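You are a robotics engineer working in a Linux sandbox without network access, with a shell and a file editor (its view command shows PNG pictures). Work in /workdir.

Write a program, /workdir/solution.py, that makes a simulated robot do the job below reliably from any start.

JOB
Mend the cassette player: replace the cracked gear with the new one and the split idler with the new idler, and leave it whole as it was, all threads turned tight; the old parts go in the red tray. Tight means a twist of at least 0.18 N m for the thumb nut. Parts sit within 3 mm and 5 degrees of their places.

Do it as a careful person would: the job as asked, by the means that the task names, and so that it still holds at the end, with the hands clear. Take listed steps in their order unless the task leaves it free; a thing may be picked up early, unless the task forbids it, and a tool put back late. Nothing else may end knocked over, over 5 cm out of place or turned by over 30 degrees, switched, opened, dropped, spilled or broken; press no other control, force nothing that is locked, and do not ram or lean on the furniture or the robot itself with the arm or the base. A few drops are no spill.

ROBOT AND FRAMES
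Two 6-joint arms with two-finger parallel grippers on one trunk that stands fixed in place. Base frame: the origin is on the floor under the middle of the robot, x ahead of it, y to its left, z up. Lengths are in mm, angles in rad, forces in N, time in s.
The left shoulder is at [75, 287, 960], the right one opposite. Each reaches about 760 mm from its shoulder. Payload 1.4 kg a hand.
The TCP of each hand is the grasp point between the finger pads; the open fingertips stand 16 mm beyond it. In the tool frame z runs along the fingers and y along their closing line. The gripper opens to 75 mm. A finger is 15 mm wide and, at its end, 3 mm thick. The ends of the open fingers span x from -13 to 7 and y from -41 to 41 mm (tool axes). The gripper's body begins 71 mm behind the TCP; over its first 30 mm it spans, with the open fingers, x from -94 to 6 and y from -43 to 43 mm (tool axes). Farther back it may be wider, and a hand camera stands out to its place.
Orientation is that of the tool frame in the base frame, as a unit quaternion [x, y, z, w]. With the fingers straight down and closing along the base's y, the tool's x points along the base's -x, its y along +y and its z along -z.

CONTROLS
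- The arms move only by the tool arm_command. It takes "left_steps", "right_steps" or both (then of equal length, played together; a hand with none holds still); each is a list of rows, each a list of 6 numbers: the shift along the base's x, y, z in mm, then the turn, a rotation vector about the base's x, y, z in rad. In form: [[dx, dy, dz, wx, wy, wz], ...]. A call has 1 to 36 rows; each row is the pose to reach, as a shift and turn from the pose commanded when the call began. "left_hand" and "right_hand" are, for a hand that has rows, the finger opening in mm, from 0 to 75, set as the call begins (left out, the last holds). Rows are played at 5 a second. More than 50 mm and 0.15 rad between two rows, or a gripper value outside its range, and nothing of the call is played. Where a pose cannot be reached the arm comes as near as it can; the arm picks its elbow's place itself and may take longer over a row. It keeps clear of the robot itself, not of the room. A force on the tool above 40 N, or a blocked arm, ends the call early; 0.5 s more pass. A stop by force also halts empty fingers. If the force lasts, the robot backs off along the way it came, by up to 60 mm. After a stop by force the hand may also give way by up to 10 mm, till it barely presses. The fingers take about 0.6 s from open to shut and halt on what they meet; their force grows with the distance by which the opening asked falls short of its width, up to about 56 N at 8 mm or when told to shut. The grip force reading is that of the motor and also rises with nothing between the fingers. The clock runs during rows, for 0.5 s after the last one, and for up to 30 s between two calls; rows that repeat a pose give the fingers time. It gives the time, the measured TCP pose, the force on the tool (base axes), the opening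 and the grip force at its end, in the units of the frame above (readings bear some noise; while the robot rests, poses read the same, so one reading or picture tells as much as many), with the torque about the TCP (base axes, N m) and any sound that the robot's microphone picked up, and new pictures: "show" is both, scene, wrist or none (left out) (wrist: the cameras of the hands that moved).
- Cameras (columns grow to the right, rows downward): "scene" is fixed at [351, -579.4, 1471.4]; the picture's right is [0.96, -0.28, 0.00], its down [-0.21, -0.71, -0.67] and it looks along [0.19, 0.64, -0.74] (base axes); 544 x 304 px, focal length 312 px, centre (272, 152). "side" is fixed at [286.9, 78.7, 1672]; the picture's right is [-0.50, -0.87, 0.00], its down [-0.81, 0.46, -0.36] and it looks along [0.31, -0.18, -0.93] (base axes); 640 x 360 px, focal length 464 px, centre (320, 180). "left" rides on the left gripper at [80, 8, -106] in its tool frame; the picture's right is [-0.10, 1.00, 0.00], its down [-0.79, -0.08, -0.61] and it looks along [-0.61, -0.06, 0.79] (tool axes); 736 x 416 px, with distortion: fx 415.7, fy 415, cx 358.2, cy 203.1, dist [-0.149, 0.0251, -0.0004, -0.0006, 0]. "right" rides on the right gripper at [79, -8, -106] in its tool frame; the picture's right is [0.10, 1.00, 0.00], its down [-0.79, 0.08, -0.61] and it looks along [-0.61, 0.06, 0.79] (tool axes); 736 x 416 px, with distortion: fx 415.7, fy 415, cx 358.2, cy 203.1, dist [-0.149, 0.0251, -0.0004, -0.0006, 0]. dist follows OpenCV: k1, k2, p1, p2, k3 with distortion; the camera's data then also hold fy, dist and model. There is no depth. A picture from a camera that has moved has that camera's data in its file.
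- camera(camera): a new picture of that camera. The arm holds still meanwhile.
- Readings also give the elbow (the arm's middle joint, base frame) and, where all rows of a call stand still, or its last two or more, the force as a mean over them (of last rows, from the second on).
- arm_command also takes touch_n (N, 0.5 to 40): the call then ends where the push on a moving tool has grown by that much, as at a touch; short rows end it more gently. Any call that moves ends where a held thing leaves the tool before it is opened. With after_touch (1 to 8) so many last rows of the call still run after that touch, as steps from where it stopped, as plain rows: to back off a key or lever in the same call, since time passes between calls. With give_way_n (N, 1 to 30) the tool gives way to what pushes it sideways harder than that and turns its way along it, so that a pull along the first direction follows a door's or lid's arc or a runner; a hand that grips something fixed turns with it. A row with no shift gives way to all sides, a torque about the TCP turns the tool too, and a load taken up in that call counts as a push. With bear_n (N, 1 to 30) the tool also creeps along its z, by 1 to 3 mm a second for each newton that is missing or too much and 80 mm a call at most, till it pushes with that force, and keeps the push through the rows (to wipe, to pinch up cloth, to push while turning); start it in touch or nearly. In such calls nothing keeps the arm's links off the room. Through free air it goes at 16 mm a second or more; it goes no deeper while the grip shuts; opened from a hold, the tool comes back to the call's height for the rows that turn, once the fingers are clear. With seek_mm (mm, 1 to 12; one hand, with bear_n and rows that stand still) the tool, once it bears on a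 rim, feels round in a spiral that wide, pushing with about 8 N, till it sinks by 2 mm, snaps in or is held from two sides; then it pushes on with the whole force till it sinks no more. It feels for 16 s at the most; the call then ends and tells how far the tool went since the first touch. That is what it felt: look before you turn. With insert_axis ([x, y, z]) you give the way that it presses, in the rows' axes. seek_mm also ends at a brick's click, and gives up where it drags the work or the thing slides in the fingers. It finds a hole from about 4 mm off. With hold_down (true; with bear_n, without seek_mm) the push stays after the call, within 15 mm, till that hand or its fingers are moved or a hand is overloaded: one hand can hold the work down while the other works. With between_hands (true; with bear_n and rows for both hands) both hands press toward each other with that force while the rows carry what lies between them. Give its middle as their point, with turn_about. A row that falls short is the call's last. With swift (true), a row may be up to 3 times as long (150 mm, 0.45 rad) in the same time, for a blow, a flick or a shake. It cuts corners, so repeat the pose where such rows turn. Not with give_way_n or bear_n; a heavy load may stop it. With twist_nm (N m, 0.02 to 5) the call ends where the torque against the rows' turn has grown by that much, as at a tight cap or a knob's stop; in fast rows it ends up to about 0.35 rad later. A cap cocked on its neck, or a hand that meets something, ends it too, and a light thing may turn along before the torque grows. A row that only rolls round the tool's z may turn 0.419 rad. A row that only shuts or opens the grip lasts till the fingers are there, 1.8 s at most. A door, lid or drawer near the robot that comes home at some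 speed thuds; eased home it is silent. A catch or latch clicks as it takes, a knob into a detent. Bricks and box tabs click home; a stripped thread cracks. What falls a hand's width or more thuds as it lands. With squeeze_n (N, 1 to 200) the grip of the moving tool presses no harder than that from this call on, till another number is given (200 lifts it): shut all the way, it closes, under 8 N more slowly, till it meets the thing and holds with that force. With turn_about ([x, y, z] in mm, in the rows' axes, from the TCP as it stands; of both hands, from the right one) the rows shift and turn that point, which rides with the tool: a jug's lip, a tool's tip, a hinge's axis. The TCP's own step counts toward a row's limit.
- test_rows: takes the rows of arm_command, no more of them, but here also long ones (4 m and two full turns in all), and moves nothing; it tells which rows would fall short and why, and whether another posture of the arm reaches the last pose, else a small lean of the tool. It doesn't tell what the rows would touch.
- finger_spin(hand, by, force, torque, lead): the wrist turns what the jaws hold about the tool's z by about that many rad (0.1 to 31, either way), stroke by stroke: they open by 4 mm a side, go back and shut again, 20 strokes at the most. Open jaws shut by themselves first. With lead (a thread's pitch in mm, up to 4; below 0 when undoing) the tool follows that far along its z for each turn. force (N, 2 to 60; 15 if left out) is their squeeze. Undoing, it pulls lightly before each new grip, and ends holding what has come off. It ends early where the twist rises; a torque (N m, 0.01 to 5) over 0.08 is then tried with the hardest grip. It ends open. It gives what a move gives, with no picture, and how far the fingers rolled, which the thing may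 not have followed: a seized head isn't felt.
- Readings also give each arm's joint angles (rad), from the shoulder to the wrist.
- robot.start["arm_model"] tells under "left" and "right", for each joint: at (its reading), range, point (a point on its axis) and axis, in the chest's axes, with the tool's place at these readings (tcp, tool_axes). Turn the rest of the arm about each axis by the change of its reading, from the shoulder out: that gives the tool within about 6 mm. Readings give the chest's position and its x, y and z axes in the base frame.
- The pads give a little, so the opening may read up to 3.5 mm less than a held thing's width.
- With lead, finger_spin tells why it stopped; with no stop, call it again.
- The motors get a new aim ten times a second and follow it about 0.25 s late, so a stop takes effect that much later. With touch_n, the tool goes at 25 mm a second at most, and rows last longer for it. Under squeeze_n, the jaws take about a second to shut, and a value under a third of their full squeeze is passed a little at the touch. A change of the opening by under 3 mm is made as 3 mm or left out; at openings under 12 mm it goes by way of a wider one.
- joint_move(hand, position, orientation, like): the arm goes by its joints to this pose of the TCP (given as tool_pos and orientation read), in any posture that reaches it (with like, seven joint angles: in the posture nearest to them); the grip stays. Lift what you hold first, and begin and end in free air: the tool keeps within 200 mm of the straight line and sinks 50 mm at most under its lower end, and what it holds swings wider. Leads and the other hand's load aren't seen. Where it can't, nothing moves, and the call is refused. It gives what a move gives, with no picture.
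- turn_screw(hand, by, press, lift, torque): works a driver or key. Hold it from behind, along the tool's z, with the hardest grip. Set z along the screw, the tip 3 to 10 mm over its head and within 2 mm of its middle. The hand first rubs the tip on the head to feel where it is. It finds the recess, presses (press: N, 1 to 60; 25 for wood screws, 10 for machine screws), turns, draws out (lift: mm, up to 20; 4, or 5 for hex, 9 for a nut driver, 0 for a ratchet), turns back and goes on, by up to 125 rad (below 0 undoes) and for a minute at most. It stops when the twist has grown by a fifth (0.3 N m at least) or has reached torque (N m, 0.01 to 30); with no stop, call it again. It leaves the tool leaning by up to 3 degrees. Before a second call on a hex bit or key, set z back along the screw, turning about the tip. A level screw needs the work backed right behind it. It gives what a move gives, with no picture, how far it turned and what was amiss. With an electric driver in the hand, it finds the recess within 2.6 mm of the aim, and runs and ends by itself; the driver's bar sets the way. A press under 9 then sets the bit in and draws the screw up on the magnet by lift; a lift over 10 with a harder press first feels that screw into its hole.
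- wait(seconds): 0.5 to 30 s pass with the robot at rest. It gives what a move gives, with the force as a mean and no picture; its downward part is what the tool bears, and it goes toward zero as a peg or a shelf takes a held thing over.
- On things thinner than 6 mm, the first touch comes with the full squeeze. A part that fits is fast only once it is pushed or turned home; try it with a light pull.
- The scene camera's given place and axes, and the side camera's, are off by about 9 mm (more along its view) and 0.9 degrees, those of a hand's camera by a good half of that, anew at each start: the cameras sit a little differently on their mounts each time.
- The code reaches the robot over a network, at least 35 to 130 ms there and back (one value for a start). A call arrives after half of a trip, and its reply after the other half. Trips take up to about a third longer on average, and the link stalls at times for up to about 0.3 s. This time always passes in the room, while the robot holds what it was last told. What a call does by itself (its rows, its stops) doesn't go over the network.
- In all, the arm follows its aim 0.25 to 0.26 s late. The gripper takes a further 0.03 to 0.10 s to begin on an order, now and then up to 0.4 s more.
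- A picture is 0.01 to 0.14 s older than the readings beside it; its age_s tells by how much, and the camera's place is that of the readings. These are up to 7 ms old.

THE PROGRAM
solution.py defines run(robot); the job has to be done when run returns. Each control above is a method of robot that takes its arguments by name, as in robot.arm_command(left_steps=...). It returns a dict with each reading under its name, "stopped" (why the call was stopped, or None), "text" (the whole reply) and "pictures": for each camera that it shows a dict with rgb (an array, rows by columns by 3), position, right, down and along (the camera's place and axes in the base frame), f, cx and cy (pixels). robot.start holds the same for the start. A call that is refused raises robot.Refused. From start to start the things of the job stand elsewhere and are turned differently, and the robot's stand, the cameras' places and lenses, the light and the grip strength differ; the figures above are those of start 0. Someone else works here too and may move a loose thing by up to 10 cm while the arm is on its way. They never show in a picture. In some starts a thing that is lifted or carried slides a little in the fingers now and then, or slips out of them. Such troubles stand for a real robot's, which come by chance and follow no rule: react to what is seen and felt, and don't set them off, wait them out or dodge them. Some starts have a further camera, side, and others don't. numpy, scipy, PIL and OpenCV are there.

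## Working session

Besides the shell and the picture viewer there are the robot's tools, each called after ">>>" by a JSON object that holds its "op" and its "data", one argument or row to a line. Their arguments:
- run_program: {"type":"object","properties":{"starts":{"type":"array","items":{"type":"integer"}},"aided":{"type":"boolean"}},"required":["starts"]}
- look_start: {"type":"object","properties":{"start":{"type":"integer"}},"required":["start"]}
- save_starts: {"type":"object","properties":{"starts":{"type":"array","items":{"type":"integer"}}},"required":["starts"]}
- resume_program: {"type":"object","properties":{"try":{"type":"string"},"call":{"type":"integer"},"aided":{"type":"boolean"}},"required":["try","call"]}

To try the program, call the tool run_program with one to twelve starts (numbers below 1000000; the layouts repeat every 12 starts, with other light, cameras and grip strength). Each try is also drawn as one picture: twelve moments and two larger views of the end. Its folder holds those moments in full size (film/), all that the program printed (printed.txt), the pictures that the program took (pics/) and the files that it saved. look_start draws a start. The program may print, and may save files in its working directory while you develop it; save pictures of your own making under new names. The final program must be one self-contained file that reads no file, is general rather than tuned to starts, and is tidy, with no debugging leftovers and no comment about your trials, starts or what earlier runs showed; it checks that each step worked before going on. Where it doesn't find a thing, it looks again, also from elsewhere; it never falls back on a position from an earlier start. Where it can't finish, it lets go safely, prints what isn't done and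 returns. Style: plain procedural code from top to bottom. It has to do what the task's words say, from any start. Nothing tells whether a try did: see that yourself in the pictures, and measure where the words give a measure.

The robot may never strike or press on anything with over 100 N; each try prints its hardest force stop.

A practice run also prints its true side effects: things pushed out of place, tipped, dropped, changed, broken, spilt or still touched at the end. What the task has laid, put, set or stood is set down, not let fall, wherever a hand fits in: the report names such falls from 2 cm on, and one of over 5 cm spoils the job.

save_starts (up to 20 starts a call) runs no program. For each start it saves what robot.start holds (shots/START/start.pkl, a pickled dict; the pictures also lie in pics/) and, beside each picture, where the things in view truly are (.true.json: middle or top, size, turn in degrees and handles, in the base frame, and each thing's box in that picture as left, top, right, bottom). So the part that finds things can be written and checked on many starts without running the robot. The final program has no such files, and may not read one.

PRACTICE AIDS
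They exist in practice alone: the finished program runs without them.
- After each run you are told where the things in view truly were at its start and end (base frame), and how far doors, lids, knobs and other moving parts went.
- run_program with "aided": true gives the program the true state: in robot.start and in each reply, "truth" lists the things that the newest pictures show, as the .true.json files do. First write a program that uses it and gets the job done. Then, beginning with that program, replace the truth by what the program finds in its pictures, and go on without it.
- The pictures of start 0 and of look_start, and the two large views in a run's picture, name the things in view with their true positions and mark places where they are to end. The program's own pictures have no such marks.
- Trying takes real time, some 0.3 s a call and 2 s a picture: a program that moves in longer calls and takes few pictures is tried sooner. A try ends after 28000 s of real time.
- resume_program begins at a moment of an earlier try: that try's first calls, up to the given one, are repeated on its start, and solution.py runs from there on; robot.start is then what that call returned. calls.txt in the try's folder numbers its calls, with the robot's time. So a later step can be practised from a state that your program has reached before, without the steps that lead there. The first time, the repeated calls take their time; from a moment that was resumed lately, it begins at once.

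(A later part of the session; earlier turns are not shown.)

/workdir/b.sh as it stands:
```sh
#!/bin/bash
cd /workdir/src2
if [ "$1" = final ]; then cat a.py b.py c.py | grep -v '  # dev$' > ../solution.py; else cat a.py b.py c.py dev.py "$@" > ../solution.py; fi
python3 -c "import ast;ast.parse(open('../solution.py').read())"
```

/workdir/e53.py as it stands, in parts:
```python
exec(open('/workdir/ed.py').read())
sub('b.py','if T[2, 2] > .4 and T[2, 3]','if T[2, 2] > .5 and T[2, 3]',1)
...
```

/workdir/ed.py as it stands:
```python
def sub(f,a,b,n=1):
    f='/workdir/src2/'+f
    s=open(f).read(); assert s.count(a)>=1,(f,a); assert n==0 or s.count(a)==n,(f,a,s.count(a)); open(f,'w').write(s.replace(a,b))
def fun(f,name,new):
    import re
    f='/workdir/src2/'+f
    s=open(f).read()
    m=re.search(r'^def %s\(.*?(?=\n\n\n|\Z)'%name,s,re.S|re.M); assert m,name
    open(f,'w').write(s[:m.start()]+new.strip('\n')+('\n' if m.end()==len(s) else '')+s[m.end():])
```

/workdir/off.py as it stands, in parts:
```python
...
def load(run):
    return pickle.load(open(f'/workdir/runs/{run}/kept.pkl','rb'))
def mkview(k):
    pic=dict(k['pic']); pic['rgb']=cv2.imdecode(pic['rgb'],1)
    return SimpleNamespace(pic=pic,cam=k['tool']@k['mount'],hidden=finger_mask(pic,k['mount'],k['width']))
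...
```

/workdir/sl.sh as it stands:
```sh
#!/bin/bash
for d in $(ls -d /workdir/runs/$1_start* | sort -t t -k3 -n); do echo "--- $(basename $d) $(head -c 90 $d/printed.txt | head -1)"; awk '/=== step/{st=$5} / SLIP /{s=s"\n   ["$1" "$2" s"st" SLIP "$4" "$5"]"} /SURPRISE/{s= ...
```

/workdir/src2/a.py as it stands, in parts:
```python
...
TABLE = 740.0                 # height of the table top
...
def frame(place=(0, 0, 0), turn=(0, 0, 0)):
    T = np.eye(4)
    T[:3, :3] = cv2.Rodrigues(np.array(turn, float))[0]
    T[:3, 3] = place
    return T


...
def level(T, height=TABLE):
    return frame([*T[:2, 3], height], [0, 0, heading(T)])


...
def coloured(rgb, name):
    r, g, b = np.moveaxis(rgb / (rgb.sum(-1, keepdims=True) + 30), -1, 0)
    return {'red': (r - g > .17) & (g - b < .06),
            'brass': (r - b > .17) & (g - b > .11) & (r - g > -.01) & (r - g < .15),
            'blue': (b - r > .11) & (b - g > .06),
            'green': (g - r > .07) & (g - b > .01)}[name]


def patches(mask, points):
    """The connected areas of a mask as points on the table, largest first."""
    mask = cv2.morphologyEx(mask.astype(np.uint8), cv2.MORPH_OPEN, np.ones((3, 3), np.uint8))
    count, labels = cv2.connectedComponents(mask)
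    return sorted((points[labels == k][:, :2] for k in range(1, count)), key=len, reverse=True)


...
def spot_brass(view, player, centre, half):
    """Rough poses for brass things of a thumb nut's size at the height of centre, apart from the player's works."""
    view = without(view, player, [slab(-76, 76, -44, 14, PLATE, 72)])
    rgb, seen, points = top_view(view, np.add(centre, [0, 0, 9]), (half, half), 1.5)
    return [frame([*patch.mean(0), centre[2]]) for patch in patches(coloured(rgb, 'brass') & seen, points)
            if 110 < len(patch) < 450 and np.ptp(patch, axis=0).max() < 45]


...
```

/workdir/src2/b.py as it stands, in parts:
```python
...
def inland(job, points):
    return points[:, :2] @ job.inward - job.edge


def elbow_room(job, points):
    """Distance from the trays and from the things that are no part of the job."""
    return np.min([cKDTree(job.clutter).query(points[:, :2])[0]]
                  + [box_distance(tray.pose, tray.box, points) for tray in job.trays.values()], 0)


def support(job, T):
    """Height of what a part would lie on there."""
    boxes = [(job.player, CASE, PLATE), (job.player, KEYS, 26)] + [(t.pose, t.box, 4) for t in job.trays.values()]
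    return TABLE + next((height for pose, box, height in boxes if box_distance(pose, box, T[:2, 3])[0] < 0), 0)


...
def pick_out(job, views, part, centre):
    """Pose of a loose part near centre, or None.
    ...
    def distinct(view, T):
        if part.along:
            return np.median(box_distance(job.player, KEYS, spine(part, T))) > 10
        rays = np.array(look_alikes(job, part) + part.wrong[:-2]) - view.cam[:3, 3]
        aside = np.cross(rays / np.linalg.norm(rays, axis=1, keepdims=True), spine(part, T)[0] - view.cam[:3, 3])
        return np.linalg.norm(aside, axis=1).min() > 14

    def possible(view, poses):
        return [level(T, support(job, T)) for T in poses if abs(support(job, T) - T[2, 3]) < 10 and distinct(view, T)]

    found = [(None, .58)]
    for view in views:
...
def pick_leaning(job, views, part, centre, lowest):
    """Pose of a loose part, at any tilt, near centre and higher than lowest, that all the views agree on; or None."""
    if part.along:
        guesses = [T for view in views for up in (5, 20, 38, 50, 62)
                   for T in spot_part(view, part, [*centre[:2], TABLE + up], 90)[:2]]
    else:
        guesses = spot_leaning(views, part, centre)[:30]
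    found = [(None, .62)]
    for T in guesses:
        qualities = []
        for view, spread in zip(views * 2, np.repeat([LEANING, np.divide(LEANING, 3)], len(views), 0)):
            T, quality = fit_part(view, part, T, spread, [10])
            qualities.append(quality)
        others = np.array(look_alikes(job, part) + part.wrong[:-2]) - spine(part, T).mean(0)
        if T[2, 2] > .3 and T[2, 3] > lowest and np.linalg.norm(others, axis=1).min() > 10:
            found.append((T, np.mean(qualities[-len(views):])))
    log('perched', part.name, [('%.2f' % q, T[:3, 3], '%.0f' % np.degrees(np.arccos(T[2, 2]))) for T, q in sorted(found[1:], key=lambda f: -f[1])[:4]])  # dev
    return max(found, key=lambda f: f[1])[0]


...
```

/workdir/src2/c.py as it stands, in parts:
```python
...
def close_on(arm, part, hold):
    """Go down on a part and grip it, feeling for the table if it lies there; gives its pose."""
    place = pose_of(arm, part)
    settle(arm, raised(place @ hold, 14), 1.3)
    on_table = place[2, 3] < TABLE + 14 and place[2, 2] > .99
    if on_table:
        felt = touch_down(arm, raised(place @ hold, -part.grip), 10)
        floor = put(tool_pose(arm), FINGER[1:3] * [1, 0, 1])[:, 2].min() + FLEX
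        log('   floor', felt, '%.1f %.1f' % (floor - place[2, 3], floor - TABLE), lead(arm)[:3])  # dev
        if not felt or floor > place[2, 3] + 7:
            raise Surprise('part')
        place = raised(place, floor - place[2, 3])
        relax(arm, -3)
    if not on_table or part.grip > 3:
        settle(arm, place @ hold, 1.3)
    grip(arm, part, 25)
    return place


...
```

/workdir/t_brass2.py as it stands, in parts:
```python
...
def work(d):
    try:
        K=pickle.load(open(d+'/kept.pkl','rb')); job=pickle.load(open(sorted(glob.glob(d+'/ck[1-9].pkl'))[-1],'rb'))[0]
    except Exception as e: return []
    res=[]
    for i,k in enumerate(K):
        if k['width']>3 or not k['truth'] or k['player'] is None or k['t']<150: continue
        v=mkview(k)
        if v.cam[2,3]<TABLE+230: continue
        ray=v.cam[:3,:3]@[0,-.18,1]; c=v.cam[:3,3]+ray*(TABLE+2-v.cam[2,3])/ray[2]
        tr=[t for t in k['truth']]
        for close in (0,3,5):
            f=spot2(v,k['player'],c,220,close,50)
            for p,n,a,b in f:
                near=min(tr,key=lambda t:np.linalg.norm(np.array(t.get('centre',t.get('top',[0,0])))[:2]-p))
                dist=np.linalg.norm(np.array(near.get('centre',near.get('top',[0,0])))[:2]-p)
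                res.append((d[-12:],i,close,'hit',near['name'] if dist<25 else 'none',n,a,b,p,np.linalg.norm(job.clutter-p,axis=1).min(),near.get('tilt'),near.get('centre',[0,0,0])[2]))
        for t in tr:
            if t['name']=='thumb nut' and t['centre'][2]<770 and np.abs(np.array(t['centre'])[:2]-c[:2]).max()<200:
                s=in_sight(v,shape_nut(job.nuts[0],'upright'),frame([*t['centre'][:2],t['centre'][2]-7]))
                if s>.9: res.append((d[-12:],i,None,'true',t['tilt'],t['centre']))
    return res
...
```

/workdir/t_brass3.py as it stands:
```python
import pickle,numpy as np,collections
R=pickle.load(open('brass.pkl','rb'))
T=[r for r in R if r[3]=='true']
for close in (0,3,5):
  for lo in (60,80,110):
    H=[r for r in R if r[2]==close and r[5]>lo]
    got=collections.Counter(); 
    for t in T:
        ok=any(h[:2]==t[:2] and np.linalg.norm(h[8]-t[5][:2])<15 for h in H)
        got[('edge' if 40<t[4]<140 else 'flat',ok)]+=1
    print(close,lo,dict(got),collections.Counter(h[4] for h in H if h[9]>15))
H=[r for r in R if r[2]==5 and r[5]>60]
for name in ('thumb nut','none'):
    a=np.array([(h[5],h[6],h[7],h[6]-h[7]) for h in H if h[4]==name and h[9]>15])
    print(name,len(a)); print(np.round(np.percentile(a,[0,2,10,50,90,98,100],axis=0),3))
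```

```bash
cd /workdir; sed -i "s/if dist<25 else/if dist<45 else/" t_brass2.py; sed -i "s/t\[5\]\[:2\])<15/t[5][:2])<45/" t_brass3.py; python3 t_brass2.py; cat >> t_brass3.py <<'EOF'
for h in H:
    if h[4]=='none' and h[9]>15: print(h[0],h[1],h[5],'%.3f %.3f'%(h[6],h[7]),np.round(h[8]))
print('missed')
for t in T:
    if not any(h[:2]==t[:2] and np.linalg.norm(h[8]-t[5][:2])<45 for h in H): print(t)
EOF
python3 t_brass3.py | cut -c1-260 | head -120
```

```text
86 2200
0 60 {('flat', True): 167, ('edge', True): 26, ('flat', False): 8, ('edge', False): 6} Counter({'thumb nut': 263, 'split idler': 119, 'none': 77, 'idler': 56, 'cracked gear': 29, 'deck scrap': 20, 'reel wheel': 13, 'blue tray': 8, 'bridge bar': 6, 'cassette pl
0 80 {('flat', True): 158, ('edge', True): 20, ('flat', False): 17, ('edge', False): 12} Counter({'thumb nut': 240, 'split idler': 109, 'none': 60, 'idler': 46, 'cracked gear': 28, 'deck scrap': 20, 'reel wheel': 11, 'blue tray': 8, 'bridge bar': 4, 'cassette 
0 110 {('flat', True): 154, ('edge', True): 10, ('flat', False): 21, ('edge', False): 22} Counter({'thumb nut': 211, 'split idler': 92, 'idler': 43, 'none': 39, 'cracked gear': 23, 'deck scrap': 9, 'blue tray': 8, 'reel wheel': 3, 'leaflet': 1})
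3 60 {('flat', True): 167, ('edge', True): 32, ('flat', False): 8} Counter({'thumb nut': 271, 'split idler': 121, 'none': 78, 'idler': 56, 'cracked gear': 23, 'deck scrap': 20, 'reel wheel': 13, 'blue tray': 8, 'bridge bar': 6, 'cassette player': 1, 'leaflet':
3 80 {('flat', True): 159, ('edge', True): 30, ('flat', False): 16, ('edge', False): 2} Counter({'thumb nut': 253, 'split idler': 110, 'none': 62, 'idler': 46, 'cracked gear': 22, 'deck scrap': 20, 'reel wheel': 11, 'blue tray': 8, 'bridge bar': 4, 'cassette p
3 110 {('flat', True): 155, ('edge', True): 22, ('flat', False): 20, ('edge', False): 10} Counter({'thumb nut': 225, 'split idler': 95, 'idler': 43, 'none': 39, 'cracked gear': 17, 'deck scrap': 9, 'blue tray': 8, 'reel wheel': 3, 'leaflet': 1, 'bridge bar': 1
5 60 {('flat', True): 168, ('edge', True): 32, ('flat', False): 7} Counter({'thumb nut': 272, 'split idler': 121, 'none': 85, 'idler': 56, 'cracked gear': 22, 'deck scrap': 20, 'reel wheel': 13, 'bridge bar': 11, 'blue tray': 8, 'cassette player': 1, 'leaflet'
5 80 {('flat', True): 159, ('edge', True): 30, ('flat', False): 16, ('edge', False): 2} Counter({'thumb nut': 254, 'split idler': 110, 'none': 67, 'idler': 46, 'cracked gear': 21, 'deck scrap': 20, 'reel wheel': 12, 'blue tray': 8, 'bridge bar': 4, 'cassette p
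5 110 {('flat', True): 155, ('edge', True): 27, ('flat', False): 20, ('edge', False): 5} Counter({'thumb nut': 230, 'split idler': 96, 'idler': 43, 'none': 42, 'cracked gear': 17, 'deck scrap': 9, 'blue tray': 8, 'reel wheel': 5, 'leaflet': 1, 'bridge bar': 1}
thumb nut 272
[[6.1000e+01 1.4100e-01 9.0000e-03 6.7000e-02]
 [6.6680e+01 1.5200e-01 1.3000e-02 1.0200e-01]
 [9.2100e+01 1.6700e-01 1.9000e-02 1.2000e-01]
 [2.3200e+02 1.9200e-01 3.9000e-02 1.4500e-01]
 [2.6890e+02 2.0200e-01 6.8000e-02 1.6900e-01]
 [3.0658e+02 2.0800e-01 8.5000e-02 1.7700e-01]
 [3.8300e+02 2.3400e-01 1.3100e-01 2.0300e-01]]
none 85
[[ 6.1000e+01  9.3000e-02 -7.7000e-02 -8.0000e-03]
 [ 6.3000e+01  1.0400e-01 -3.7000e-02  4.0000e-03]
 [ 7.0200e+01  1.0900e-01 -1.7000e-02  2.2000e-02]
 [ 1.1000e+02  1.3200e-01  4.9000e-02  8.6000e-02]
 [ 2.3660e+02  1.9700e-01  9.2000e-02  2.0600e-01]
 [ 2.9984e+02  2.0500e-01  1.0800e-01  2.1900e-01]
 [ 4.0700e+02  2.0800e-01  1.1600e-01  2.8300e-01]]
/041_start30 23 69 0.098 0.044 [302. -66.]
/041_start30 26 98 0.093 0.058 [218. 120.]
/041_start30 60 141 0.109 0.066 [247. 468.]
/045_start19 32 82 0.121 0.025 [175.  10.]
/045_start19 112 141 0.141 0.017 [803. -26.]
051_start216 57 99 0.129 0.086 [205. 116.]
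051_start220 147 92 0.171 0.050 [ 527. -134.]
053_start229 44 64 0.113 0.102 [215.  55.]
053_start231 108 76 0.131 0.010 [ 697. -148.]
053_start233 79 84 0.115 0.063 [288.  40.]
053_start234 87 65 0.129 0.061 [309. 101.]
053_start234 95 407 0.126 0.093 [229. 154.]
053_start234 95 308 0.119 0.056 [ 217. -135.]
053_start237 161 208 0.195 0.056 [ 557. -213.]
053_start237 161 94 0.188 0.070 [570. -41.]
053_start238 44 189 0.110 0.103 [258.  51.]
053_start238 71 72 0.176 0.040 [ 434. -659.]
055_start240 95 139 0.116 0.060 [201.   7.]
055_start240 103 141 0.116 0.058 [204.  -3.]
055_start240 147 82 0.109 0.049 [170.  16.]
055_start240 147 66 0.109 0.045 [174. 163.]
055_start240 151 112 0.110 0.048 [302. 118.]
055_start240 170 140 0.130 0.049 [588. 723.]
055_start241 102 192 0.172 -0.005 [ 409. -674.]
055_start242 71 72 0.124 0.043 [302.  10.]
055_start242 75 82 0.131 0.044 [293.  -4.]
055_start242 78 202 0.132 0.061 [207.  20.]
055_start242 78 75 0.134 0.055 [221.  -7.]
055_start242 80 265 0.194 0.049 [ 521. -183.]
055_start242 81 78 0.152 0.050 [518. -43.]
055_start242 82 90 0.166 0.011 [ 441. -263.]
055_start242 84 157 0.132 0.046 [302. 112.]
055_start242 84 110 0.192 0.056 [517. -60.]
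055_start242 85 74 0.201 0.024 [ 420. -173.]
055_start242 86 169 0.163 -0.034 [ 525. -613.]
055_start242 90 183 0.196 0.054 [508. -56.]
055_start242 91 107 0.189 0.041 [529. -79.]
055_start242 93 203 0.199 0.020 [ 510. -172.]
055_start242 99 236 0.203 -0.032 [ 523. -758.]
055_start242 100 106 0.147 -0.044 [ 567. -639.]
055_start244 150 86 0.181 0.052 [ 521. -136.]
055_start246 65 206 0.116 0.052 [196. 125.]
055_start246 89 168 0.113 0.050 [194. 104.]
055_start246 89 85 0.119 0.023 [ 473. -117.]
055_start246 116 197 0.119 0.056 [ 235. -141.]
055_start246 116 106 0.108 0.082 [256. 118.]
055_start248 96 245 0.109 0.090 [516. 700.]
055_start249 104 73 0.146 0.086 [ 214. -118.]
055_start249 121 94 0.166 0.007 [ 486. -682.]
055_start249 125 110 0.169 0.006 [ 487. -686.]
055_start249 129 106 0.173 -0.004 [ 485. -685.]
055_start251 60 184 0.116 0.048 [264.  65.]
057_start240 3 231 0.116 0.062 [198.  12.]
059_start253 93 139 0.124 0.034 [275.  27.]
059_start256 86 296 0.111 0.107 [312.  72.]
059_start256 86 196 0.128 0.055 [351. -12.]
059_start256 86 67 0.126 0.110 [290.  65.]
059_start256 91 76 0.134 0.053 [177.  49.]
059_start256 92 69 0.131 0.057 [238.  15.]
059_start256 99 106 0.132 0.053 [355. -21.]
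059_start256 99 87 0.108 0.116 [289.  61.]
059_start256 99 63 0.107 0.103 [315.  63.]
059_start256 116 98 0.113 0.057 [349.   2.]
059_start257 62 106 0.108 0.048 [ 237. -161.]
059_start257 62 99 0.114 0.100 [249.  84.]
059_start259 46 84 0.110 0.099 [198. 114.]
059_start259 100 217 0.182 -0.017 [ 422. -647.]
059_start259 160 216 0.189 -0.018 [ 428. -677.]
059_start259 162 211 0.190 -0.017 [ 417. -679.]
059_start259 164 102 0.180 -0.019 [ 418. -686.]
059_start259 165 243 0.205 -0.007 [ 410. -766.]
059_start259 165 63 0.118 0.051 [ 577. -750.]
059_start259 167 215 0.194 -0.013 [ 406. -710.]
059_start259 169 230 0.197 -0.014 [ 410. -694.]
059_start259 171 191 0.192 -0.014 [ 407. -683.]
059_start259 172 254 0.201 0.001 [ 406. -772.]
059_start259 176 141 0.168 -0.023 [ 461. -632.]
059_start259 181 171 0.179 -0.021 [ 444. -672.]
059_start259 183 193 0.189 -0.016 [ 421. -677.]
059_start259 184 237 0.201 -0.011 [ 412. -751.]
059_start259 184 76 0.107 0.038 [ 341. -579.]
059_start259 184 61 0.116 0.055 [ 578. -744.]
059_start259 186 221 0.196 -0.009 [ 403. -703.]
059_start259 187 278 0.208 0.028 [ 385. -775.]
059_start263 102 176 0.206 -0.077 [ 670. -638.]
missed
('053_start234', 96, None, 'true', 0, [398.0, -164.0, 747.0])
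('055_start242', 72, None, 'true', 180, [408.0, -295.0, 747.0])
('055_start246', 61, None, 'true', 0, [398.0, -166.0, 747.0])
('055_start246', 117, None, 'true', 0, [398.0, -166.0, 747.0])
('056_start242', 2, None, 'true', 180, [408.0, -295.0, 747.0])
('059_start256', 90, None, 'true', 0, [440.0, -342.0, 747.0])
('059_start256', 90, None, 'true', 0, [440.0, -282.0, 747.0])
```

```bash
cd /workdir; grep -n "'brass'" src2/[abc].py | cut -c1-150; cat > /tmp/p.py <<'EOF'
exec(open('/workdir/ed.py').read())
sub('a.py','''    return [frame([*patch.mean(0), centre[2]]) for patch in patches(coloured(rgb, 'brass') & seen, points)
            if 110 < len(patch) < 450 and np.ptp(patch, axis=0).max() < 45]
''','''    brass = cv2.morphologyEx(np.uint8(coloured(rgb, 'brass') & seen), cv2.MORPH_CLOSE, np.ones((5, 5), np.uint8))
    return [frame([*patch.mean(0), centre[2]]) for patch in patches(brass, points)
            if 80 < len(patch) < 450 and np.ptp(patch, axis=0).max() < 45]
''',1)
sub('a.py',"(g - b > .11)","(g - b > .125)",1)
sub('b.py','''def elbow_room(job, points):''','''def on_table(job, T):
    return inland(job, T[None, :3, 3])[0] > -35 and np.linalg.norm(T[:2, 3] - job.mat[:2, 3]) < 570


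def elbow_room(job, points):''',1)
sub('b.py','''        return [level(T, support(job, T)) for T in poses if abs(support(job, T) - T[2, 3]) < 10 and distinct(view, T)]
''','''        return [level(T, support(job, T)) for T in poses
                if on_table(job, T) and abs(support(job, T) - T[2, 3]) < 10 and distinct(view, T)]
''',1)
sub('b.py','''        if T[2, 2] > .3 and T[2, 3] > lowest and np.linalg.norm(others, axis=1).min() > 10:''','''        if on_table(job, T) and T[2, 2] > .3 and T[2, 3] > lowest and np.linalg.norm(others, axis=1).min() > 10:''',1)
sub('c.py','''    on_table = place[2, 3] < TABLE + 14 and place[2, 2] > .99
    if on_table:''','''    lying = place[2, 3] < TABLE + 14 and place[2, 2] > .99
    if lying:''',1)
sub('c.py','''    if not on_table or part.grip > 3:''','''    if not lying or part.grip > 3:''',1)
EOF
python3 /tmp/p.py; python3 t_brass2.py; python3 t_brass3.py | cut -c1-260 | sed -n '8p'; cat > t_brass.py <<'EOF'
from off import *
K=load('059_start259')
job=pickle.load(open('runs/059_start259/rk185.pkl','rb'))[0]
part=job.nuts[0]; part.astray=True; part.fitted=False
print(job.mat[:2,3],job.edge,job.inward)
for k in K:
    if round(k['t']) in (364,371,400,425,432,448,452,456):
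        v=mkview(k)
        ray=v.cam[:3,:3]@[0,-.18,1]; c=v.cam[:3,3]+ray*(TABLE+2-v.cam[2,3])/ray[2]
        T=pick_out(job,[v],part,c)
        print(round(k['t']),c[:2],None if T is None else T[:3,3],[T[:3,3] for T in spot_brass(v,job.player,c,220)])
EOF
python3 t_brass.py; grep -h "^ *[0-9]* #[0-9]* mat " runs/059_*/log.txt | cut -c1-120
```

```text
src2/a.py:424:            'brass': (r - b > .17) & (g - b > .11) & (r - g > -.01) & (r - g < .15),
src2/a.py:552:    return [frame([*patch.mean(0), centre[2]]) for patch in patches(coloured(rgb, 'brass') & seen, points)
86 2083
5 80 {('flat', True): 159, ('edge', True): 30, ('flat', False): 16, ('edge', False): 2} Counter({'thumb nut': 251, 'split idler': 107, 'none': 47, 'idler': 46, 'cracked gear': 22, 'deck scrap': 18, 'reel wheel': 10, 'blue tray': 8, 'bridge bar': 3, 'cassette p
[477.5  41.9] 281.61351519764145 [1. 0.]
364 [412.8 -77.7] [ 428.5 -198.5  744. ] [array([ 428.5, -198.5,  742. ])]
371 [404.1 -76.6] [ 429.9 -204.   744. ] [array([ 429.9, -204. ,  742. ])]
400 [516.8 -78.2] [ 428.5 -203.   744. ] [array([ 428.5, -203. ,  742. ])]
425 [ 412.4 -279.2] [ 425.7 -193.9  744. ] [array([ 425.7, -193.9,  742. ])]
432 [ 410.4 -275.7] [ 427.4 -197.   744. ] [array([ 427.4, -197. ,  742. ])]
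448 [ 403.  -217.7] None []
452 [ 405.5 -214.4] None []
456 [ 403.1 -218.7] [ 427.9 -198.9  744. ] [array([ 427.9, -198.9,  742. ])]
  74 #14 mat [11087] [415.6 396.9] [537.2 -20.1]
  80 #14 mat [11510] [412.1 406.6] [504.8 -69.4]
  78 #14 mat [11304] [413.2 398.5] [556.   11.9]
  77 #14 mat [9636, 606] [414. 393.] [382.5 -18. ]
  76 #14 mat [10471] [417. 393.] [598.5 -58.5]
  75 #14 mat [10718] [413.5 395.5] [540.2 -55.4]
  76 #14 mat [11161] [414.5 399.9] [534.1  85.8]
  72 #14 mat [5320, 4838] [412.1 397.1] [477.5  41.9]
  87 #14 mat [10054, 1177] [414.9 397.4] [431.6  92.1]
  77 #14 mat [11676] [417.5 396.5] [579.2 -82.1]
  77 #14 mat [10827] [415.6 396.4] [531.6 -63.1]
  75 #14 mat [10680] [413.1 396.6] [492.8 -46.1]
```

```bash
cd /workdir; ./b.sh; echo /workdir/runs/059_start259/rk185.pkl > resume.txt
```

```text
(no output)
```

>>> {"op": "resume_program", "data": {
  "try": "059_start259",
  "call": 185,
  "aided": true
}}

```text
start 259: the program ran to its end; ended at 1950 s after 1034 calls; force stops 0; side effects: none; picture: runs/060_start259/film.png
truly, at the start (base frame, mm): cassette player middle [487.0, 50.0, 776.0], turned -96.0 degrees; gear middle [410.0, 265.0, 748.0], turned -90.0 degrees; idler middle [491.0, 288.0, 748.0], turned -20.0 degrees; reel wheel middle [492.0, 14.0, 782.0], turned -96.0 degrees; bridge bar middle [492.0, 14.0, 797.0], turned -96.0 degrees; thumb nut middle [499.0, 79.0, 808.0], turned -96.0 degrees; thumb nut middle [485.0, -51.0, 808.0], turned -96.0 degrees; cracked gear middle [473.0, 40.0, 777.0], turned -96.0 degrees; split idler middle [510.0, -9.0, 777.0], turned -96.0 degrees; deck scrap top [496.0, -219.0, 744.0], turned -95.0 degrees; blue tray middle [475.0, 285.0, 746.0], turned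 -90.0 degrees; red tray middle [496.0, -219.0, 752.0], turned -95.0 degrees
truly, at the end (base frame, mm): cassette player middle [465.0, 36.0, 776.0], turned -97.0 degrees; gear middle [451.0, 27.0, 777.0], turned -153.0 degrees; idler middle [488.0, -23.0, 777.0], turned -71.0 degrees; reel wheel middle [470.0, 1.0, 782.0], turned -98.0 degrees; bridge bar middle [470.0, 1.0, 797.0], turned -97.0 degrees; thumb nut middle [477.0, 65.0, 808.0], turned 68.0 degrees; thumb nut middle [462.0, -64.0, 808.0], turned 45.0 degrees; cracked gear middle [500.0, -218.0, 748.0], turned -41.0 degrees; split idler middle [459.0, -244.0, 748.0], turned -1.0 degrees; deck scrap top [495.0, -221.0, 744.0], turned -95.0 degrees; blue tray middle [475.0, 285.0, 746.0], turned -90.0 degrees; red tray middle [495.0, -221.0, 752.0], turned -95.0 degrees; orange t-shirt middle [591.0, 533.0, 781.0], its own corners (two of the hem, then the upper outer ends) [[590.0, 522.0, 783.0], [598.0, 526.0, 745.0], [610.0, 593.0, 745.0], [648.0, 490.0, 745.0]], the middle of its top edge [652.0, 538.0, 746.0], 17% lying open; yellow tub middle [610.0, -492.0, 762.0], turned -90.0 degrees; teal tray middle [600.0, 540.0, 746.0], turned -90.0 degrees
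```

```bash
cd /workdir; ./sl.sh 060; grep -v "   look\|steps\|   see" runs/060_start259/log.txt | cut -c1-230 | head -30; echo; for s in 256 263; do echo "=== $s"; grep -v "   look\|steps\|   see" runs/059_start$s/log.txt | awk '/SLIP/{p=1} p' | grep -E "SLIP|SURPRISE|perched|pick out|take|bad grip|lie|LEAD|SETTLE|replan|tipping" | cut -c1-250 | head -42; done
```

```text
--- 060_start259 
 part P. part P.. lie part. lie TIP SLID part. lie TIP SLID part. lie TIP TIP
    VERDICT ok
 340 #83 === step 1 park outer thumb nut call 185
 340 #83 === recover call 185
 340 #83 SURPRISE part tip [ 64.5  -0.4 128.7] ax [-0.1 -0.8] yaw -148 q2 1.38 q5 -1.44 w 0.0 F [2.1, -0.5, 0.2] Mz 0.01 lead [ 0.3  0.3  2.1 -0.1 -0.   0.1] [('thumb nut', [430.0, 44.0, 808.0], -95.0, 0), ('thumb nut', [429.0, -2
 347 #85    sits False 0.22 up -3.7
 357 #268 perched outer thumb nut [('0.33', array([ 434.6, -129. ,  774.8]), '56'), ('0.29', array([ 435.5, -118.8,  772. ]), '50'), ('0.26', array([393.2,  -4.8, 779. ]), '58'), ('0.26', array([ 436.7, -125.4,  780.2]), '47')]
 364 #278 pick out outer thumb nut [('0.62', array([ 428.4, -198. ,  744. ])), ('0.47', array([337.9,  66.5, 740. ])), ('0.39', array([331.5,  20.7, 766.5]))]
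 364 #278 spot outer thumb nut [ 358. -150.] yaw 0.0 room 39 cost 7 [330]
 364 #278 === step 2 park inner thumb nut call 199
 364 #278 spot inner thumb nut [406. 426.] yaw 0.0 room 35 cost 22 [380]
 364 #278 stroke 0
 379 #281    sits True 0.67 up -0.3
 388 #281    undo rise 1.3 tip [-66.9   0.5  70.7] ax [-1.  -0.1] yaw 146 q2 1.30 q5 1.36 w 24.1 F [4.9, -2.8, -0.9] Mz -0.08 lead [-0.3 -2.   3.5 -0.9 -0.1  0.4] TRUE 809.0 76.0
 396 #283    sits True 0.67 up 0.1
 403 #283    undo rise 1.6 tip [-65.4  -0.9  70.5] ax [-2.3 -0.1] yaw 146 q2 1.28 q5 1.37 w 23.8 F [6.7, -2.7, -0.2] Mz -0.04 lead [-0.9 -3.5  9.7 -1.2 -0.   0.6] TRUE 809.0 -114.0
 411 #285    sits True 0.62 up 0.6
 419 #285    undo rise 1.5 tip [-66.9  -0.5  71.6] ax [-2.5 -0.4] yaw 146 q2 1.27 q5 1.37 w 23.8 F [6.6, -3.2, -0.8] Mz -0.07 lead [ 1.  -3.1  8.6 -1.1 -0.2  0.2] TRUE 810.0 59.0
 427 #287    sits True 0.68 up 1.2
 436 #287    undo rise 1.2 tip [-67.5   0.8  69.8] ax [-0.7  0.2] yaw 146 q2 1.31 q5 1.37 w 24.1 F [9.2, -4.5, -0.2] Mz -0.12 lead [ 0.5 -2.1  5.8 -0.7  0.1  0.1] TRUE 810.0 -130.0
 444 #289    sits True 0.64 up 1.6
 453 #289    undo rise 1.6 tip [-66.6  -0.1  70.9] ax [-1.1 -1.1] yaw 146 q2 1.27 q5 1.36 w 23.8 F [7.9, -4.5, -0.3] Mz -0.06 lead [ 2.4 -2.4  9.8 -0.9 -0.6  0.6] TRUE 811.0 41.0
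 462 #291    sits True 0.61 up 2.1
 470 #291    undo rise 1.5 tip [-67.9   0.5  73.1] ax [-2.2 -1.3] yaw 146 q2 1.25 q5 1.36 w 24.1 F [4.1, -2.2, -0.5] Mz -0.09 lead [ 1.6 -3.2  7.6 -1.2 -0.6  0.5] TRUE 811.0 -148.0
 478 #293    sits True 0.58 up 2.5
 488 #293    undo rise 0.8 tip [-67.   -0.4  70.4] ax [-0.4  0. ] yaw 146 q2 1.32 q5 1.36 w 24.1 F [-3.9, 1.5, 0.3] Mz -0.1 lead [ 0.6 -1.1  5.8 -0.5 -0.   0.3] TRUE 812.0 22.0
 496 #295    sits True 0.63 up 3.1
 503 #295    undo rise 1.4 tip [-67.1  -0.8  69. ] ax [-1.4 -0.7] yaw 145 q2 1.29 q5 1.36 w 24.1 F [-1.2, 0.6, -2.0] Mz -0.12 lead [ 2.1 -1.9 10.8 -1.3 -0.6  0.6] TRUE 812.0 -166.0
 511 #297    sits True 0.64 up 3.5
 521 #297    undo rise 1.3 tip [-66.7  -0.5  71.7] ax [-0.9 -0.1] yaw 146 q2 1.31 q5 1.37 w 24.1 F [-1.5, 2.5, -1.8] Mz -0.12 lead [ 1.4 -2.3  6.3 -1.  -0.3  0.4] TRUE 813.0 5.0
 529 #299    sits True 0.66 up 4.1
 538 #299    undo rise 1.4 tip [-67.4   0.1  72.7] ax [-1.3 -0.5] yaw 146 q2 1.28 q5 1.36 w 24.1 F [4.8, -3.0, -0.3] Mz -0.03 lead [ 0.  -1.7 10.2 -0.8 -0.3  0.3] TRUE 813.0 175.0

=== 256
 594 #107 SLIP inner thumb nut [193.9 -26.   -1.9] [('thumb nut', [440.0, -342.0, 747.0], -136.0, 0), ('thumb nut', [440.0, -282.0, 747.0], -133.0, 0)]
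 597 #107 SURPRISE part tip [193.4 -27.5  14.1] ax [-0.9 -0. ] yaw 104 q2 1.65 q5 -0.26 w 0.0 F [0.3, -0.3, -1.1] Mz 0.06 lead [ 1.  -0.6  1.3  0.  -0.1  0. ] [('thumb nut', [440.0, -342.0, 747.0], -136.0, 0), ('thumb nut', [440.0, -282.0, 747.0], -1
 602 #115 pick out inner thumb nut [('0.69', array([ 448.4, -331.4,  739.1])), ('0.62', array([ 444.3, -330.9,  740. ])), ('0.48', array([ 399. , -195.9,  765.6]))]
 602 #115 take bridge bar right pitch 0.0 cost 4.6 d 423 turn 1.2
 638 #122 take reel wheel right pitch 0.0 cost 0.7 d 427 turn -0.9
 672 #129 take cracked gear right pitch 0.0 cost 0.9 d 419 turn -1.5
 710 #136 take new gear left pitch 0.0 cost 0.6 d 449 turn 0.0
 755 #140 take new gear right pitch 0.2 cost 2.6 d 497 turn 0.3
 801 #149 take split idler right pitch 0.3 cost 5.0 d 435 turn -0.8
 821 #155 SLIP split idler [22.4 18.7 60.5] [('idler', [545.0, 233.0, 748.0], 56.0, 0), ('split idler', [490.0, -171.0, 787.0], -88.0, 40)]
 824 #155 SURPRISE part tip [23.2 20.  84.7] ax [ 6.5 15. ] yaw 68 q2 1.50 q5 0.75 w 0.0 F [-8.0, -2.8, -2.3] Mz 0.09 lead [ 2.   0.5  3.1  0.1 -0.5 -0.1] [('idler', [545.0, 233.0, 748.0], 56.0, 0), ('split idler', [490.0, -171.0, 787.0], -88.0, 40)]
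 840 #340 perched split idler [('0.50', array([541.4, -99.5, 769.7]), '66'), ('0.39', array([537. , -96.1, 773.8]), '33'), ('0.27', array([ 465.3, -128.1,  800.9]), '39'), ('0.27', array([ 466.1, -128.8,  799.7]), '40')]
 848 #344 pick out split idler [('0.52', array([ 500.3, -159. ,  780.6])), ('0.36', array([406.5, -77.2, 766.1]))]
 851 #350 pick out split idler [('0.38', array([406.8, -58.3, 739.7])), ('0.28', array([ 402.3, -195.6,  765.5])), ('0.26', array([ 405.4, -150.2,  765.7]))]
 856 #354 pick out split idler [('0.38', array([537.2,  -3.1, 772.6]))]
 856 #534 perched split idler [('0.32', array([ 461.8, -134. ,  814.4]), '63'), ('0.32', array([ 461.9, -130.2,  804.3]), '7'), ('0.31', array([ 403.4, -144.7,  766.2]), '48'), ('0.30', array([ 465. , -124.8,  803. ]), '60')]
 864 #538 pick out split idler [('0.46', array([402.6, -78.4, 766.7])), ('0.30', array([ 398.8, -189.3,  765.9]))]
 867 #544 pick out split idler [('0.64', array([ 505.4, -152.6,  764.9])), ('0.29', array([ 401.1, -191.3,  765.7])), ('0.27', array([505.6, -91.8, 772.8]))]
 867 #544 take split idler right pitch 0.4 cost 9.7 d 434 turn 1.3
 873 #546    replan [ -3.8  -6.3  17.2  -1.5 -24.3  -6.6]
 874 #546 take split idler right pitch 0.4 cost 25.9 d 420 turn -0.3
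 889 #550 SETTLE blocked [ -7.   -6.1 -15.3  -0.    0.1  -0. ]
 891 #550 bad grip split idler tip [16.9 20.1 61. ] ax [-14.4  49.9] yaw 91 q2 2.54 q5 0.16 w 11.5 F [-1.1, 1.7, -0.2] Mz -0.07 lead [ -8.8  -8.8 -18.4  -2.    3.4  -0.8]
 892 #550 SURPRISE part tip [18.4 17.  54. ] ax [-14.   49.6] yaw 92 q2 2.54 q5 0.16 w 47.4 F [-0.7, 0.3, 1.7] Mz -0.01 lead [ -5.9  -7.6 -11.5  -1.6   2.5  -0.6] [('idler', [545.0, 233.0, 748.0], 56.0, 0), ('split idler', [500.0, -163.0, 786.0], -98
 911 #735 perched split idler [('0.78', array([ 506.2, -153.8,  781.9]), '36'), ('0.28', array([ 466. , -120. ,  791.8]), '67'), ('0.27', array([ 468.4, -142.5,  809.4]), '3'), ('0.27', array([ 465.8, -129.1,  801. ]), '40')]
 911 #735 take split idler right pitch 0.6 cost 14.1 d 444 turn 0.1
 951 #742 take new idler left pitch 0.0 cost 1.0 d 475 turn -1.3
 997 #746 take new idler right pitch 0.0 cost 1.7 d 499 turn 1.6
1033 #751 SLIP new idler [20.3 22.7 62.1] [('idler', [500.0, -169.0, 787.0], 53.0, 41), ('split idler', [605.0, -306.0, 748.0], -89.0, 0)]
1037 #751 SURPRISE part tip [20.4 19.1 59.8] ax [0.  0.3] yaw 93 q2 1.07 q5 0.28 w 0.0 F [-10.0, -3.5, 0.2] Mz 0.01 lead [ 2.7 -1.2  2.8  0.1 -0.2 -0.1] [('idler', [500.0, -169.0, 787.0], 53.0, 41), ('split idler', [605.0, -306.0, 748.0], -89.0, 0)]
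1052 #936 perched new idler [('0.85', array([ 505.8, -159. ,  780.9]), '40'), ('0.84', array([ 505.9, -159. ,  780.8]), '40'), ('0.84', array([ 505.8, -159. ,  780.9]), '40'), ('0.84', array([ 505.9, -159. ,  780.8]), '40')]
1052 #936 take new idler right pitch 0.6 cost 13.6 d 444 turn -0.0
1063 #936 BIG LEAD [-19.5  -6.6   2.5  -1.2   5.1   0.1]
1095 #943 take new idler right pitch 0.0 cost 0.1 d 420 turn -0.0
1145 #952 take reel wheel right pitch 0.0 cost 0.8 d 481 turn 1.3
1205 #961 take bridge bar right pitch 0.0 cost 5.5 d 417 turn -0.8
1256 #979 take outer thumb nut right pitch 0.0 cost 1.5 d 364 turn -0.3
1262 #981    lie [('upright', '0.82'), ('neck up', '0.59')]
1543 #1017 take inner thumb nut right pitch 0.0 cost 1.0 d 365 turn 0.2
1548 #1021    lie [('upright', '0.85'), ('neck up', '0.64')]
=== 263
 669 #125 SLIP cracked gear [186.  -12.7   3.2] [('gear', [410.0, 160.0, 748.0], -96.0, 0), ('cracked gear', [468.0, -324.0, 748.0], -177.0, 0)]
 676 #125 take new gear left pitch 0.0 cost 0.0 d 373 turn -0.1
 718 #129 take new gear right pitch 0.0 cost 0.5 d 436 turn 0.3
 767 #138 take split idler right pitch 0.0 cost 5.1 d 441 turn -0.3
 802 #145 take new idler left pitch 0.0 cost 0.4 d 479 turn -1.2
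 846 #149 take new idler right pitch 0.0 cost 0.0 d 437 turn -0.2
 892 #158 take reel wheel right pitch 0.0 cost 0.5 d 429 turn -1.1
 955 #169 take bridge bar right pitch 0.0 cost 6.6 d 381 turn 0.3
 981 #178 SLIP bridge bar [270.3 -35.4 104.6] [('bridge bar', [443.0, -447.0, 744.0], -15.0, 180)]
 984 #178 SURPRISE part tip [241.4 -39.2 112.6] ax [ 0.5 -0.6] yaw 71 q2 1.39 q5 0.02 w 0.0 F [0.2, 0.5, -1.8] Mz 0.01 lead [ 0.3 -0.3  4.3 -0.1 -0.4 -0. ] [('bridge bar', [443.0, -447.0, 744.0], -15.0, 180)]
 988 #190 pick out bridge bar [('0.75', array([ 463.1, -426.6,  736.6])), ('0.75', array([ 463.1, -426.6,  736.6])), ('0.74', array([ 460.3, -425.3,  740.8]))]
 988 #190 take bridge bar right pitch 0.0 cost 6.6 d 382 turn 0.1
1011 #202 SLIP bridge bar [304.4 -46.2  80.5] [('bridge bar', [442.0, -446.0, 744.0], -15.0, 180)]
1014 #202 SURPRISE part tip [302.4 -55.2 104.2] ax [ 0.3 -0.2] yaw 72 q2 1.38 q5 -0.15 w 0.0 F [2.5, -1.2, 0.8] Mz 0.01 lead [-0.7  0.1  1.3  0.1 -0.4  0. ] [('bridge bar', [442.0, -446.0, 744.0], -15.0, 180)]
1018 #214 pick out bridge bar [('0.73', array([ 458.6, -424.7,  742.6])), ('0.73', array([ 458.6, -424.7,  742.7])), ('0.73', array([ 458.6, -424.7,  742.6]))]
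1018 #214 take bridge bar right pitch 0.0 cost 6.6 d 377 turn 0.1
1068 #235 take outer thumb nut right pitch 0.0 cost 1.2 d 305 turn -0.5
1074 #237    lie [('upright', '0.85'), ('neck up', '0.58')]
1098 #240 SLIP outer thumb nut [   0.7 -134.6   84.6] [('thumb nut', [339.0, -82.0, 747.0], -71.0, 0), ('thumb nut', [336.0, -153.0, 753.0], -34.0, 90)]
1100 #240 SURPRISE part tip [  -0.3 -134.4  113.6] ax [-0.1  0.3] yaw 93 q2 1.82 q5 0.35 w 0.0 F [0.7, -0.4, -0.6] Mz 0.06 lead [ 1.5 -0.1  1.1  0.2 -0.3  0. ] [('thumb nut', [339.0, -82.0, 747.0], -71.0, 0), ('thumb nut', [336.0, -153.0, 753.0], -34
1105 #240 pick out outer thumb nut [('0.62', array([ 340.5, -134.7,  740. ]))]
1105 #240 take outer thumb nut right pitch 0.0 cost 1.2 d 296 turn -0.0
1109 #256    lie [('upright', '0.35'), ('neck up', '0.46'), ('on edge', '0.88')]
1109 #256 SURPRISE lie tip [   7.9 -140.8   47. ] ax [0.  0.5] yaw 118 q2 1.97 q5 -0.04 w 38.9 F [-1.0, -0.2, -0.2] Mz -0.02 lead [-1.6 -0.4 -3.1 -0.2  0.5 -0.3] [('thumb nut', [339.0, -82.0, 747.0], -71.0, 0), ('thumb nut', [336.0, -153.0, 753.0], -
1112 #256 tipping 595 [(np.float64(4.703825251200561), 'right', array([ 340., -360.]), np.float64(5.235987755982989))]
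1112 #256 take outer thumb nut right pitch 0.0 cost 0.4 d 292 turn 0.5
1126 #272    lie [('upright', '0.60'), ('neck up', '0.65'), ('on edge', '0.88')]
1206 #281 take outer thumb nut right pitch 0.0 cost 1.1 d 268 turn -0.0
1211 #295    lie [('upright', '0.51'), ('neck up', '0.84'), ('on edge', '0.39')]
1211 #295 SURPRISE lie tip [ 241.3 -152.9   47.1] ax [0.3 1.1] yaw 69 q2 2.11 q5 -0.05 w 39.3 F [0.1, -1.0, 1.0] Mz 0.06 lead [-1.5 -1.3 -3.3 -0.3  0.6 -0.1] [('thumb nut', [339.0, -82.0, 747.0], -71.0, 0), ('thumb nut', [328.0, -375.0, 747.0], -64.0
1214 #295 tipping 579 [(np.float64(0.3638652545301926), 'right', array([ 340., -360.]), np.float64(5.235987755982989))]
1214 #295 take outer thumb nut right pitch 0.0 cost 0.1 d 262 turn -0.0
1230 #309    lie [('upright', '0.64'), ('neck up', '0.84'), ('on edge', '0.44')]
1333 #321 take outer thumb nut right pitch 0.0 cost 1.1 d 286 turn -0.0
1338 #323    lie [('upright', '0.85'), ('neck up', '0.60')]
1611 #357 take inner thumb nut right pitch 0.0 cost 1.1 d 339 turn 0.7
1616 #371    lie [('upright', '0.24'), ('neck up', '0.32'), ('on edge', '0.55')]
1616 #371 SURPRISE lie tip [ -64.4 -131.2   47.8] ax [-0.2  0.8] yaw 170 q2 1.80 q5 -0.71 w 38.9 F [0.6, 0.8, 0.6] Mz -0.01 lead [ 0.9 -1.5 -2.3 -0.2  0.4 -0.8] [('thumb nut', [298.0, -155.0, 747.0], -70.0, 0), ('thumb nut', [477.0, -204.0, 808.0], -
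1619 #371 tipping 650 [(np.float64(4.410705499557507), 'left', array([340.,  90.]), np.float64(4.1887902047863905))]
1632 #371 take inner thumb nut left pitch 0.1 cost 2.2 d 472 turn 1.0
1638 #385    lie [('upright', '0.23'), ('neck up', '0.31'), ('on edge', '0.55')]
1638 #386    replan [  5.7   1.5  -3.5  -0.1  -0.1 -89.4]
```

```bash
cd /workdir; grep -v "   look\|steps\|   see" runs/060_start259/log.txt | awk '/step 11/{p=1} /step 12/{p=0} p' | grep -v "do up\|sits\|=== recover" | cut -c1-330 | head -70; grep -h "   lie " runs/05[0-9]*/log.txt runs/06*/log.txt runs/04[5-9]*/log.txt | python3 -c "
import sys,re,collections
c=collections.defaultdict(list)
for l in sys.stdin:
    o=re.findall(r\"\('([a-z ]+)', '([0-9.]+)'\)\",l)
    n,q=max(o,key=lambda x:float(x[1]))
    c[n].append(float(q))
for n in c: print(n,sorted(collections.Counter(c[n]).items()))
"
```

```text
1026 #624 === step 11 mount outer thumb nut call 649
1026 #624 take outer thumb nut right pitch 0.0 cost 2.0 d 379 turn -0.3
1031 #640    lie [('upright', '0.35'), ('neck up', '0.48'), ('on edge', '0.50')]
1031 #640 SURPRISE part tip [183.5  28.6  55.5] ax [0.1 0.8] yaw 92 q2 1.52 q5 0.23 w 38.5 F [0.5, 0.3, 1.0] Mz 0.01 lead [ 0.5 -0.9 -2.8  0.3  0.6 -0.1] []
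1036 #644 pick out outer thumb nut [('0.62', array([ 424.8, -199. ,  744. ])), ('0.31', array([326.5, -76. , 765.6])), ('0.27', array([412.1, -69.1, 771.5]))]
1036 #644 take outer thumb nut right pitch 0.0 cost 5.9 d 376 turn -0.3
1041 #660    lie [('upright', '0.34'), ('neck up', '0.49'), ('on edge', '0.60')]
1041 #660 SURPRISE lie tip [186.3  23.6  50.3] ax [-0.1 -0. ] yaw 91 q2 1.54 q5 0.23 w 38.8 F [-0.4, -0.1, -0.3] Mz -0.02 lead [ 0.5 -0.8 -1.5 -0.1  0.3 -0.1] []
1044 #660 tipping 414 [(np.float64(3.7159264701732244), 'right', array([ 370., -300.]), np.float64(5.235987755982989))]
1044 #660 take outer thumb nut right pitch 0.0 cost 35.2 d 375 turn -0.9
1056 #676    lie [('upright', '0.31'), ('neck up', '0.48'), ('on edge', '0.59')]
1056 #677    replan [   0.     0.3    0.1    0.    -0.  -179.7]
1058 #677 take outer thumb nut right pitch 0.0 cost 31.8 d 375 turn -0.9
1061 #693    lie [('upright', '0.31'), ('neck up', '0.49'), ('on edge', '0.58')]
1068 #695    floor True 20.3 24.0 [  0.9  -0.8 -12.6]
1083 #696    slid [21.2 21.2]
1083 #696 SURPRISE part tip [163.   40.1  18. ] ax [-0.9  0. ] yaw 57 q2 1.53 q5 0.81 w 0.0 F [-3.3, -0.8, 0.2] Mz 0.04 lead [ 0.8 -2.3 -2.3 -1.   0.5  0.1] []
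1089 #702 pick out outer thumb nut [('0.62', array([ 429.3, -193.9,  744. ])), ('0.43', array([327.1, -68.5, 765.9])), ('0.42', array([328.3, -48.1, 765.8]))]
1089 #702 take outer thumb nut right pitch 0.0 cost 1.5 d 381 turn -0.3
1093 #718    lie [('upright', '0.31'), ('neck up', '0.46'), ('on edge', '0.57')]
1093 #718 SURPRISE lie tip [180.3  27.3  50.6] ax [ 0.3 -0.2] yaw 92 q2 1.50 q5 0.23 w 38.8 F [-0.9, -0.1, 0.3] Mz 0.0 lead [ 1.5 -0.5 -2.1 -0.2 -0.  -0. ] []
1096 #718 tipping 412 [(np.float64(3.8872461586950093), 'right', array([ 370., -300.]), np.float64(5.235987755982989))]
1096 #718 take outer thumb nut right pitch 0.0 cost 21.8 d 382 turn -0.9
1108 #734    lie [('upright', '0.36'), ('neck up', '0.46'), ('on edge', '0.67')]
1108 #735    replan [  0.2  -0.5  -0.3  -0.    0.  179.8]
1110 #735 take outer thumb nut right pitch 0.0 cost 17.2 d 383 turn -0.9
1113 #751    lie [('upright', '0.39'), ('neck up', '0.55'), ('on edge', '0.69')]
1119 #753    floor True 21.6 24.3 [  0.7  -1.  -11.4]
1134 #754    slid [21.2 21.2]
1134 #754 SURPRISE part tip [156.1  47.8  18.5] ax [-0.7  0. ] yaw 57 q2 1.47 q5 0.82 w 0.0 F [-5.0, -2.0, 0.6] Mz 0.1 lead [-0.1 -2.4 -2.6 -0.9  0.3 -0.1] []
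1140 #758 pick out outer thumb nut [('0.62', array([ 436.1, -188.3,  744. ])), ('0.28', array([327.9, -74.4, 766.5])), ('0.24', array([410.8, -66.9, 772.4]))]
1140 #758 take outer thumb nut right pitch 0.0 cost 0.8 d 389 turn -0.5
1144 #774    lie [('upright', '0.32'), ('neck up', '0.48'), ('on edge', '0.66')]
1144 #774 SURPRISE lie tip [174.9  34.2  49.8] ax [ 0.2 -0. ] yaw 84 q2 1.47 q5 0.37 w 38.8 F [-0.2, 0.4, 0.7] Mz -0.02 lead [ 1.4 -2.6 -2.8  0.2  0.2 -0.2] []
1147 #774 tipping 412 [(np.float64(3.984763317865431), 'right', array([ 370., -300.]), np.float64(5.235987755982989))]
1147 #774 take outer thumb nut right pitch 0.0 cost 10.9 d 387 turn -0.9
1159 #790    lie [('upright', '0.32'), ('neck up', '0.50'), ('on edge', '0.69')]
1159 #791    replan [  0.4  -0.1  -0.1  -0.    0.  179.5]
1161 #791 take outer thumb nut right pitch 0.0 cost 6.5 d 388 turn -0.9
1164 #807    lie [('upright', '0.34'), ('neck up', '0.53'), ('on edge', '0.70')]
1176 #809    floor True -0.3 2.9 [ -0.7  -1.1 -13.9]
1182 #810    held [-0.1 -0.1 22.9] tip [177.5  32.6  10.2] ax [ 0.2 -0.1] yaw 57 q2 1.60 q5 0.80 w 24.1 F [-1.1, -0.7, 0.1] Mz 0.01 lead [ 1.4 -0.1  2.9  0.2 -0.4  0. ]
1196 #811 lay outer thumb nut True [ 0.2 -0.4 -3.1] [ -0.2   0.7 -13.2] [ 370.2 -300.4  736.9]
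1218 #814    tip grip [-0.1  0.5  1.8  0.8  0.5  0.2] None
1231 #815    tip down [ 1.8 -1.8 -1.7 -1.6 -0.3  0.2] None
1234 #816    tip open [ 3.7 -1.5  0.  -1.8 -1.   0.3] None
1241 #816 take outer thumb nut right pitch 0.0 cost 0.8 d 313 turn -0.0
1246 #818    lie [('upright', '0.83'), ('neck up', '0.62')]
1257 #820    floor True 1.7 -0.9 [  4.   -0.1 -13.1]
1263 #821    held [ 1.4  0.2 22.2] tip [297.5 -20.3   6.1] ax [0.2 0.2] yaw 92 q2 1.94 q5 -0.04 w 24.1 F [-0.1, 0.4, -0.2] Mz 0.03 lead [ 1.6 -0.3  1.9  0.2 -0.2 -0. ]
1266 #821 stroke 0
1275 #825    hover [0.5 0.3 4.4] [ 1.4 -0.2  0. ] held [ 1.1  0.1 22.1]
1278 #825    on [-0.4  0.7 -5.2] [ 0.3 -1.1 -2.4]
1281 #825    nut on [0.3 1.5 3.6] [ -0.6  -0.1 -13.5]
1290 #825 stroke 0
1506 #850 SAID stopped in row 23 (right hand): the torque grew by the amount asked; the commanded pose is now the measured one
1517 #852 SAID stopped in row 4 (right hand): the torque grew by the amount asked; the commanded pose is now the measured one
upright [(0.49, 1), (0.56, 1), (0.57, 1), (0.72, 2), (0.73, 2), (0.76, 1), (0.77, 4), (0.78, 6), (0.79, 4), (0.8, 6), (0.81, 8), (0.82, 12), (0.83, 11), (0.84, 10), (0.85, 26), (0.86, 12)]
on edge [(0.25, 1), (0.3, 1), (0.36, 1), (0.37, 2), (0.39, 3), (0.44, 2), (0.48, 1), (0.5, 1), (0.51, 1), (0.52, 2), (0.54, 1), (0.55, 2), (0.56, 2), (0.57, 1), (0.58, 2), (0.59, 2), (0.6, 2), (0.61, 1), (0.63, 1), (0.64, 1), (0.65, 1), (0.66, 2), (0.67, 4), (0.68, 1), (0.69, 3), (0.7, 1), (0.71, 1), (0.73, 1), (0.79, 2), (0.8, 2), (0.81, 1), (0.82, 1), (0.84, 2), (0.88, 4)]
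neck up [(0.12, 3), (0.42, 1), (0.48, 1), (0.5, 1), (0.53, 1), (0.59, 2), (0.61, 1), (0.76, 1), (0.81, 1), (0.82, 1), (0.84, 4), (0.85, 3), (0.87, 4), (0.88, 3), (0.89, 2), (0.9, 1), (0.91, 1), (0.92, 1), (0.93, 1)]
```

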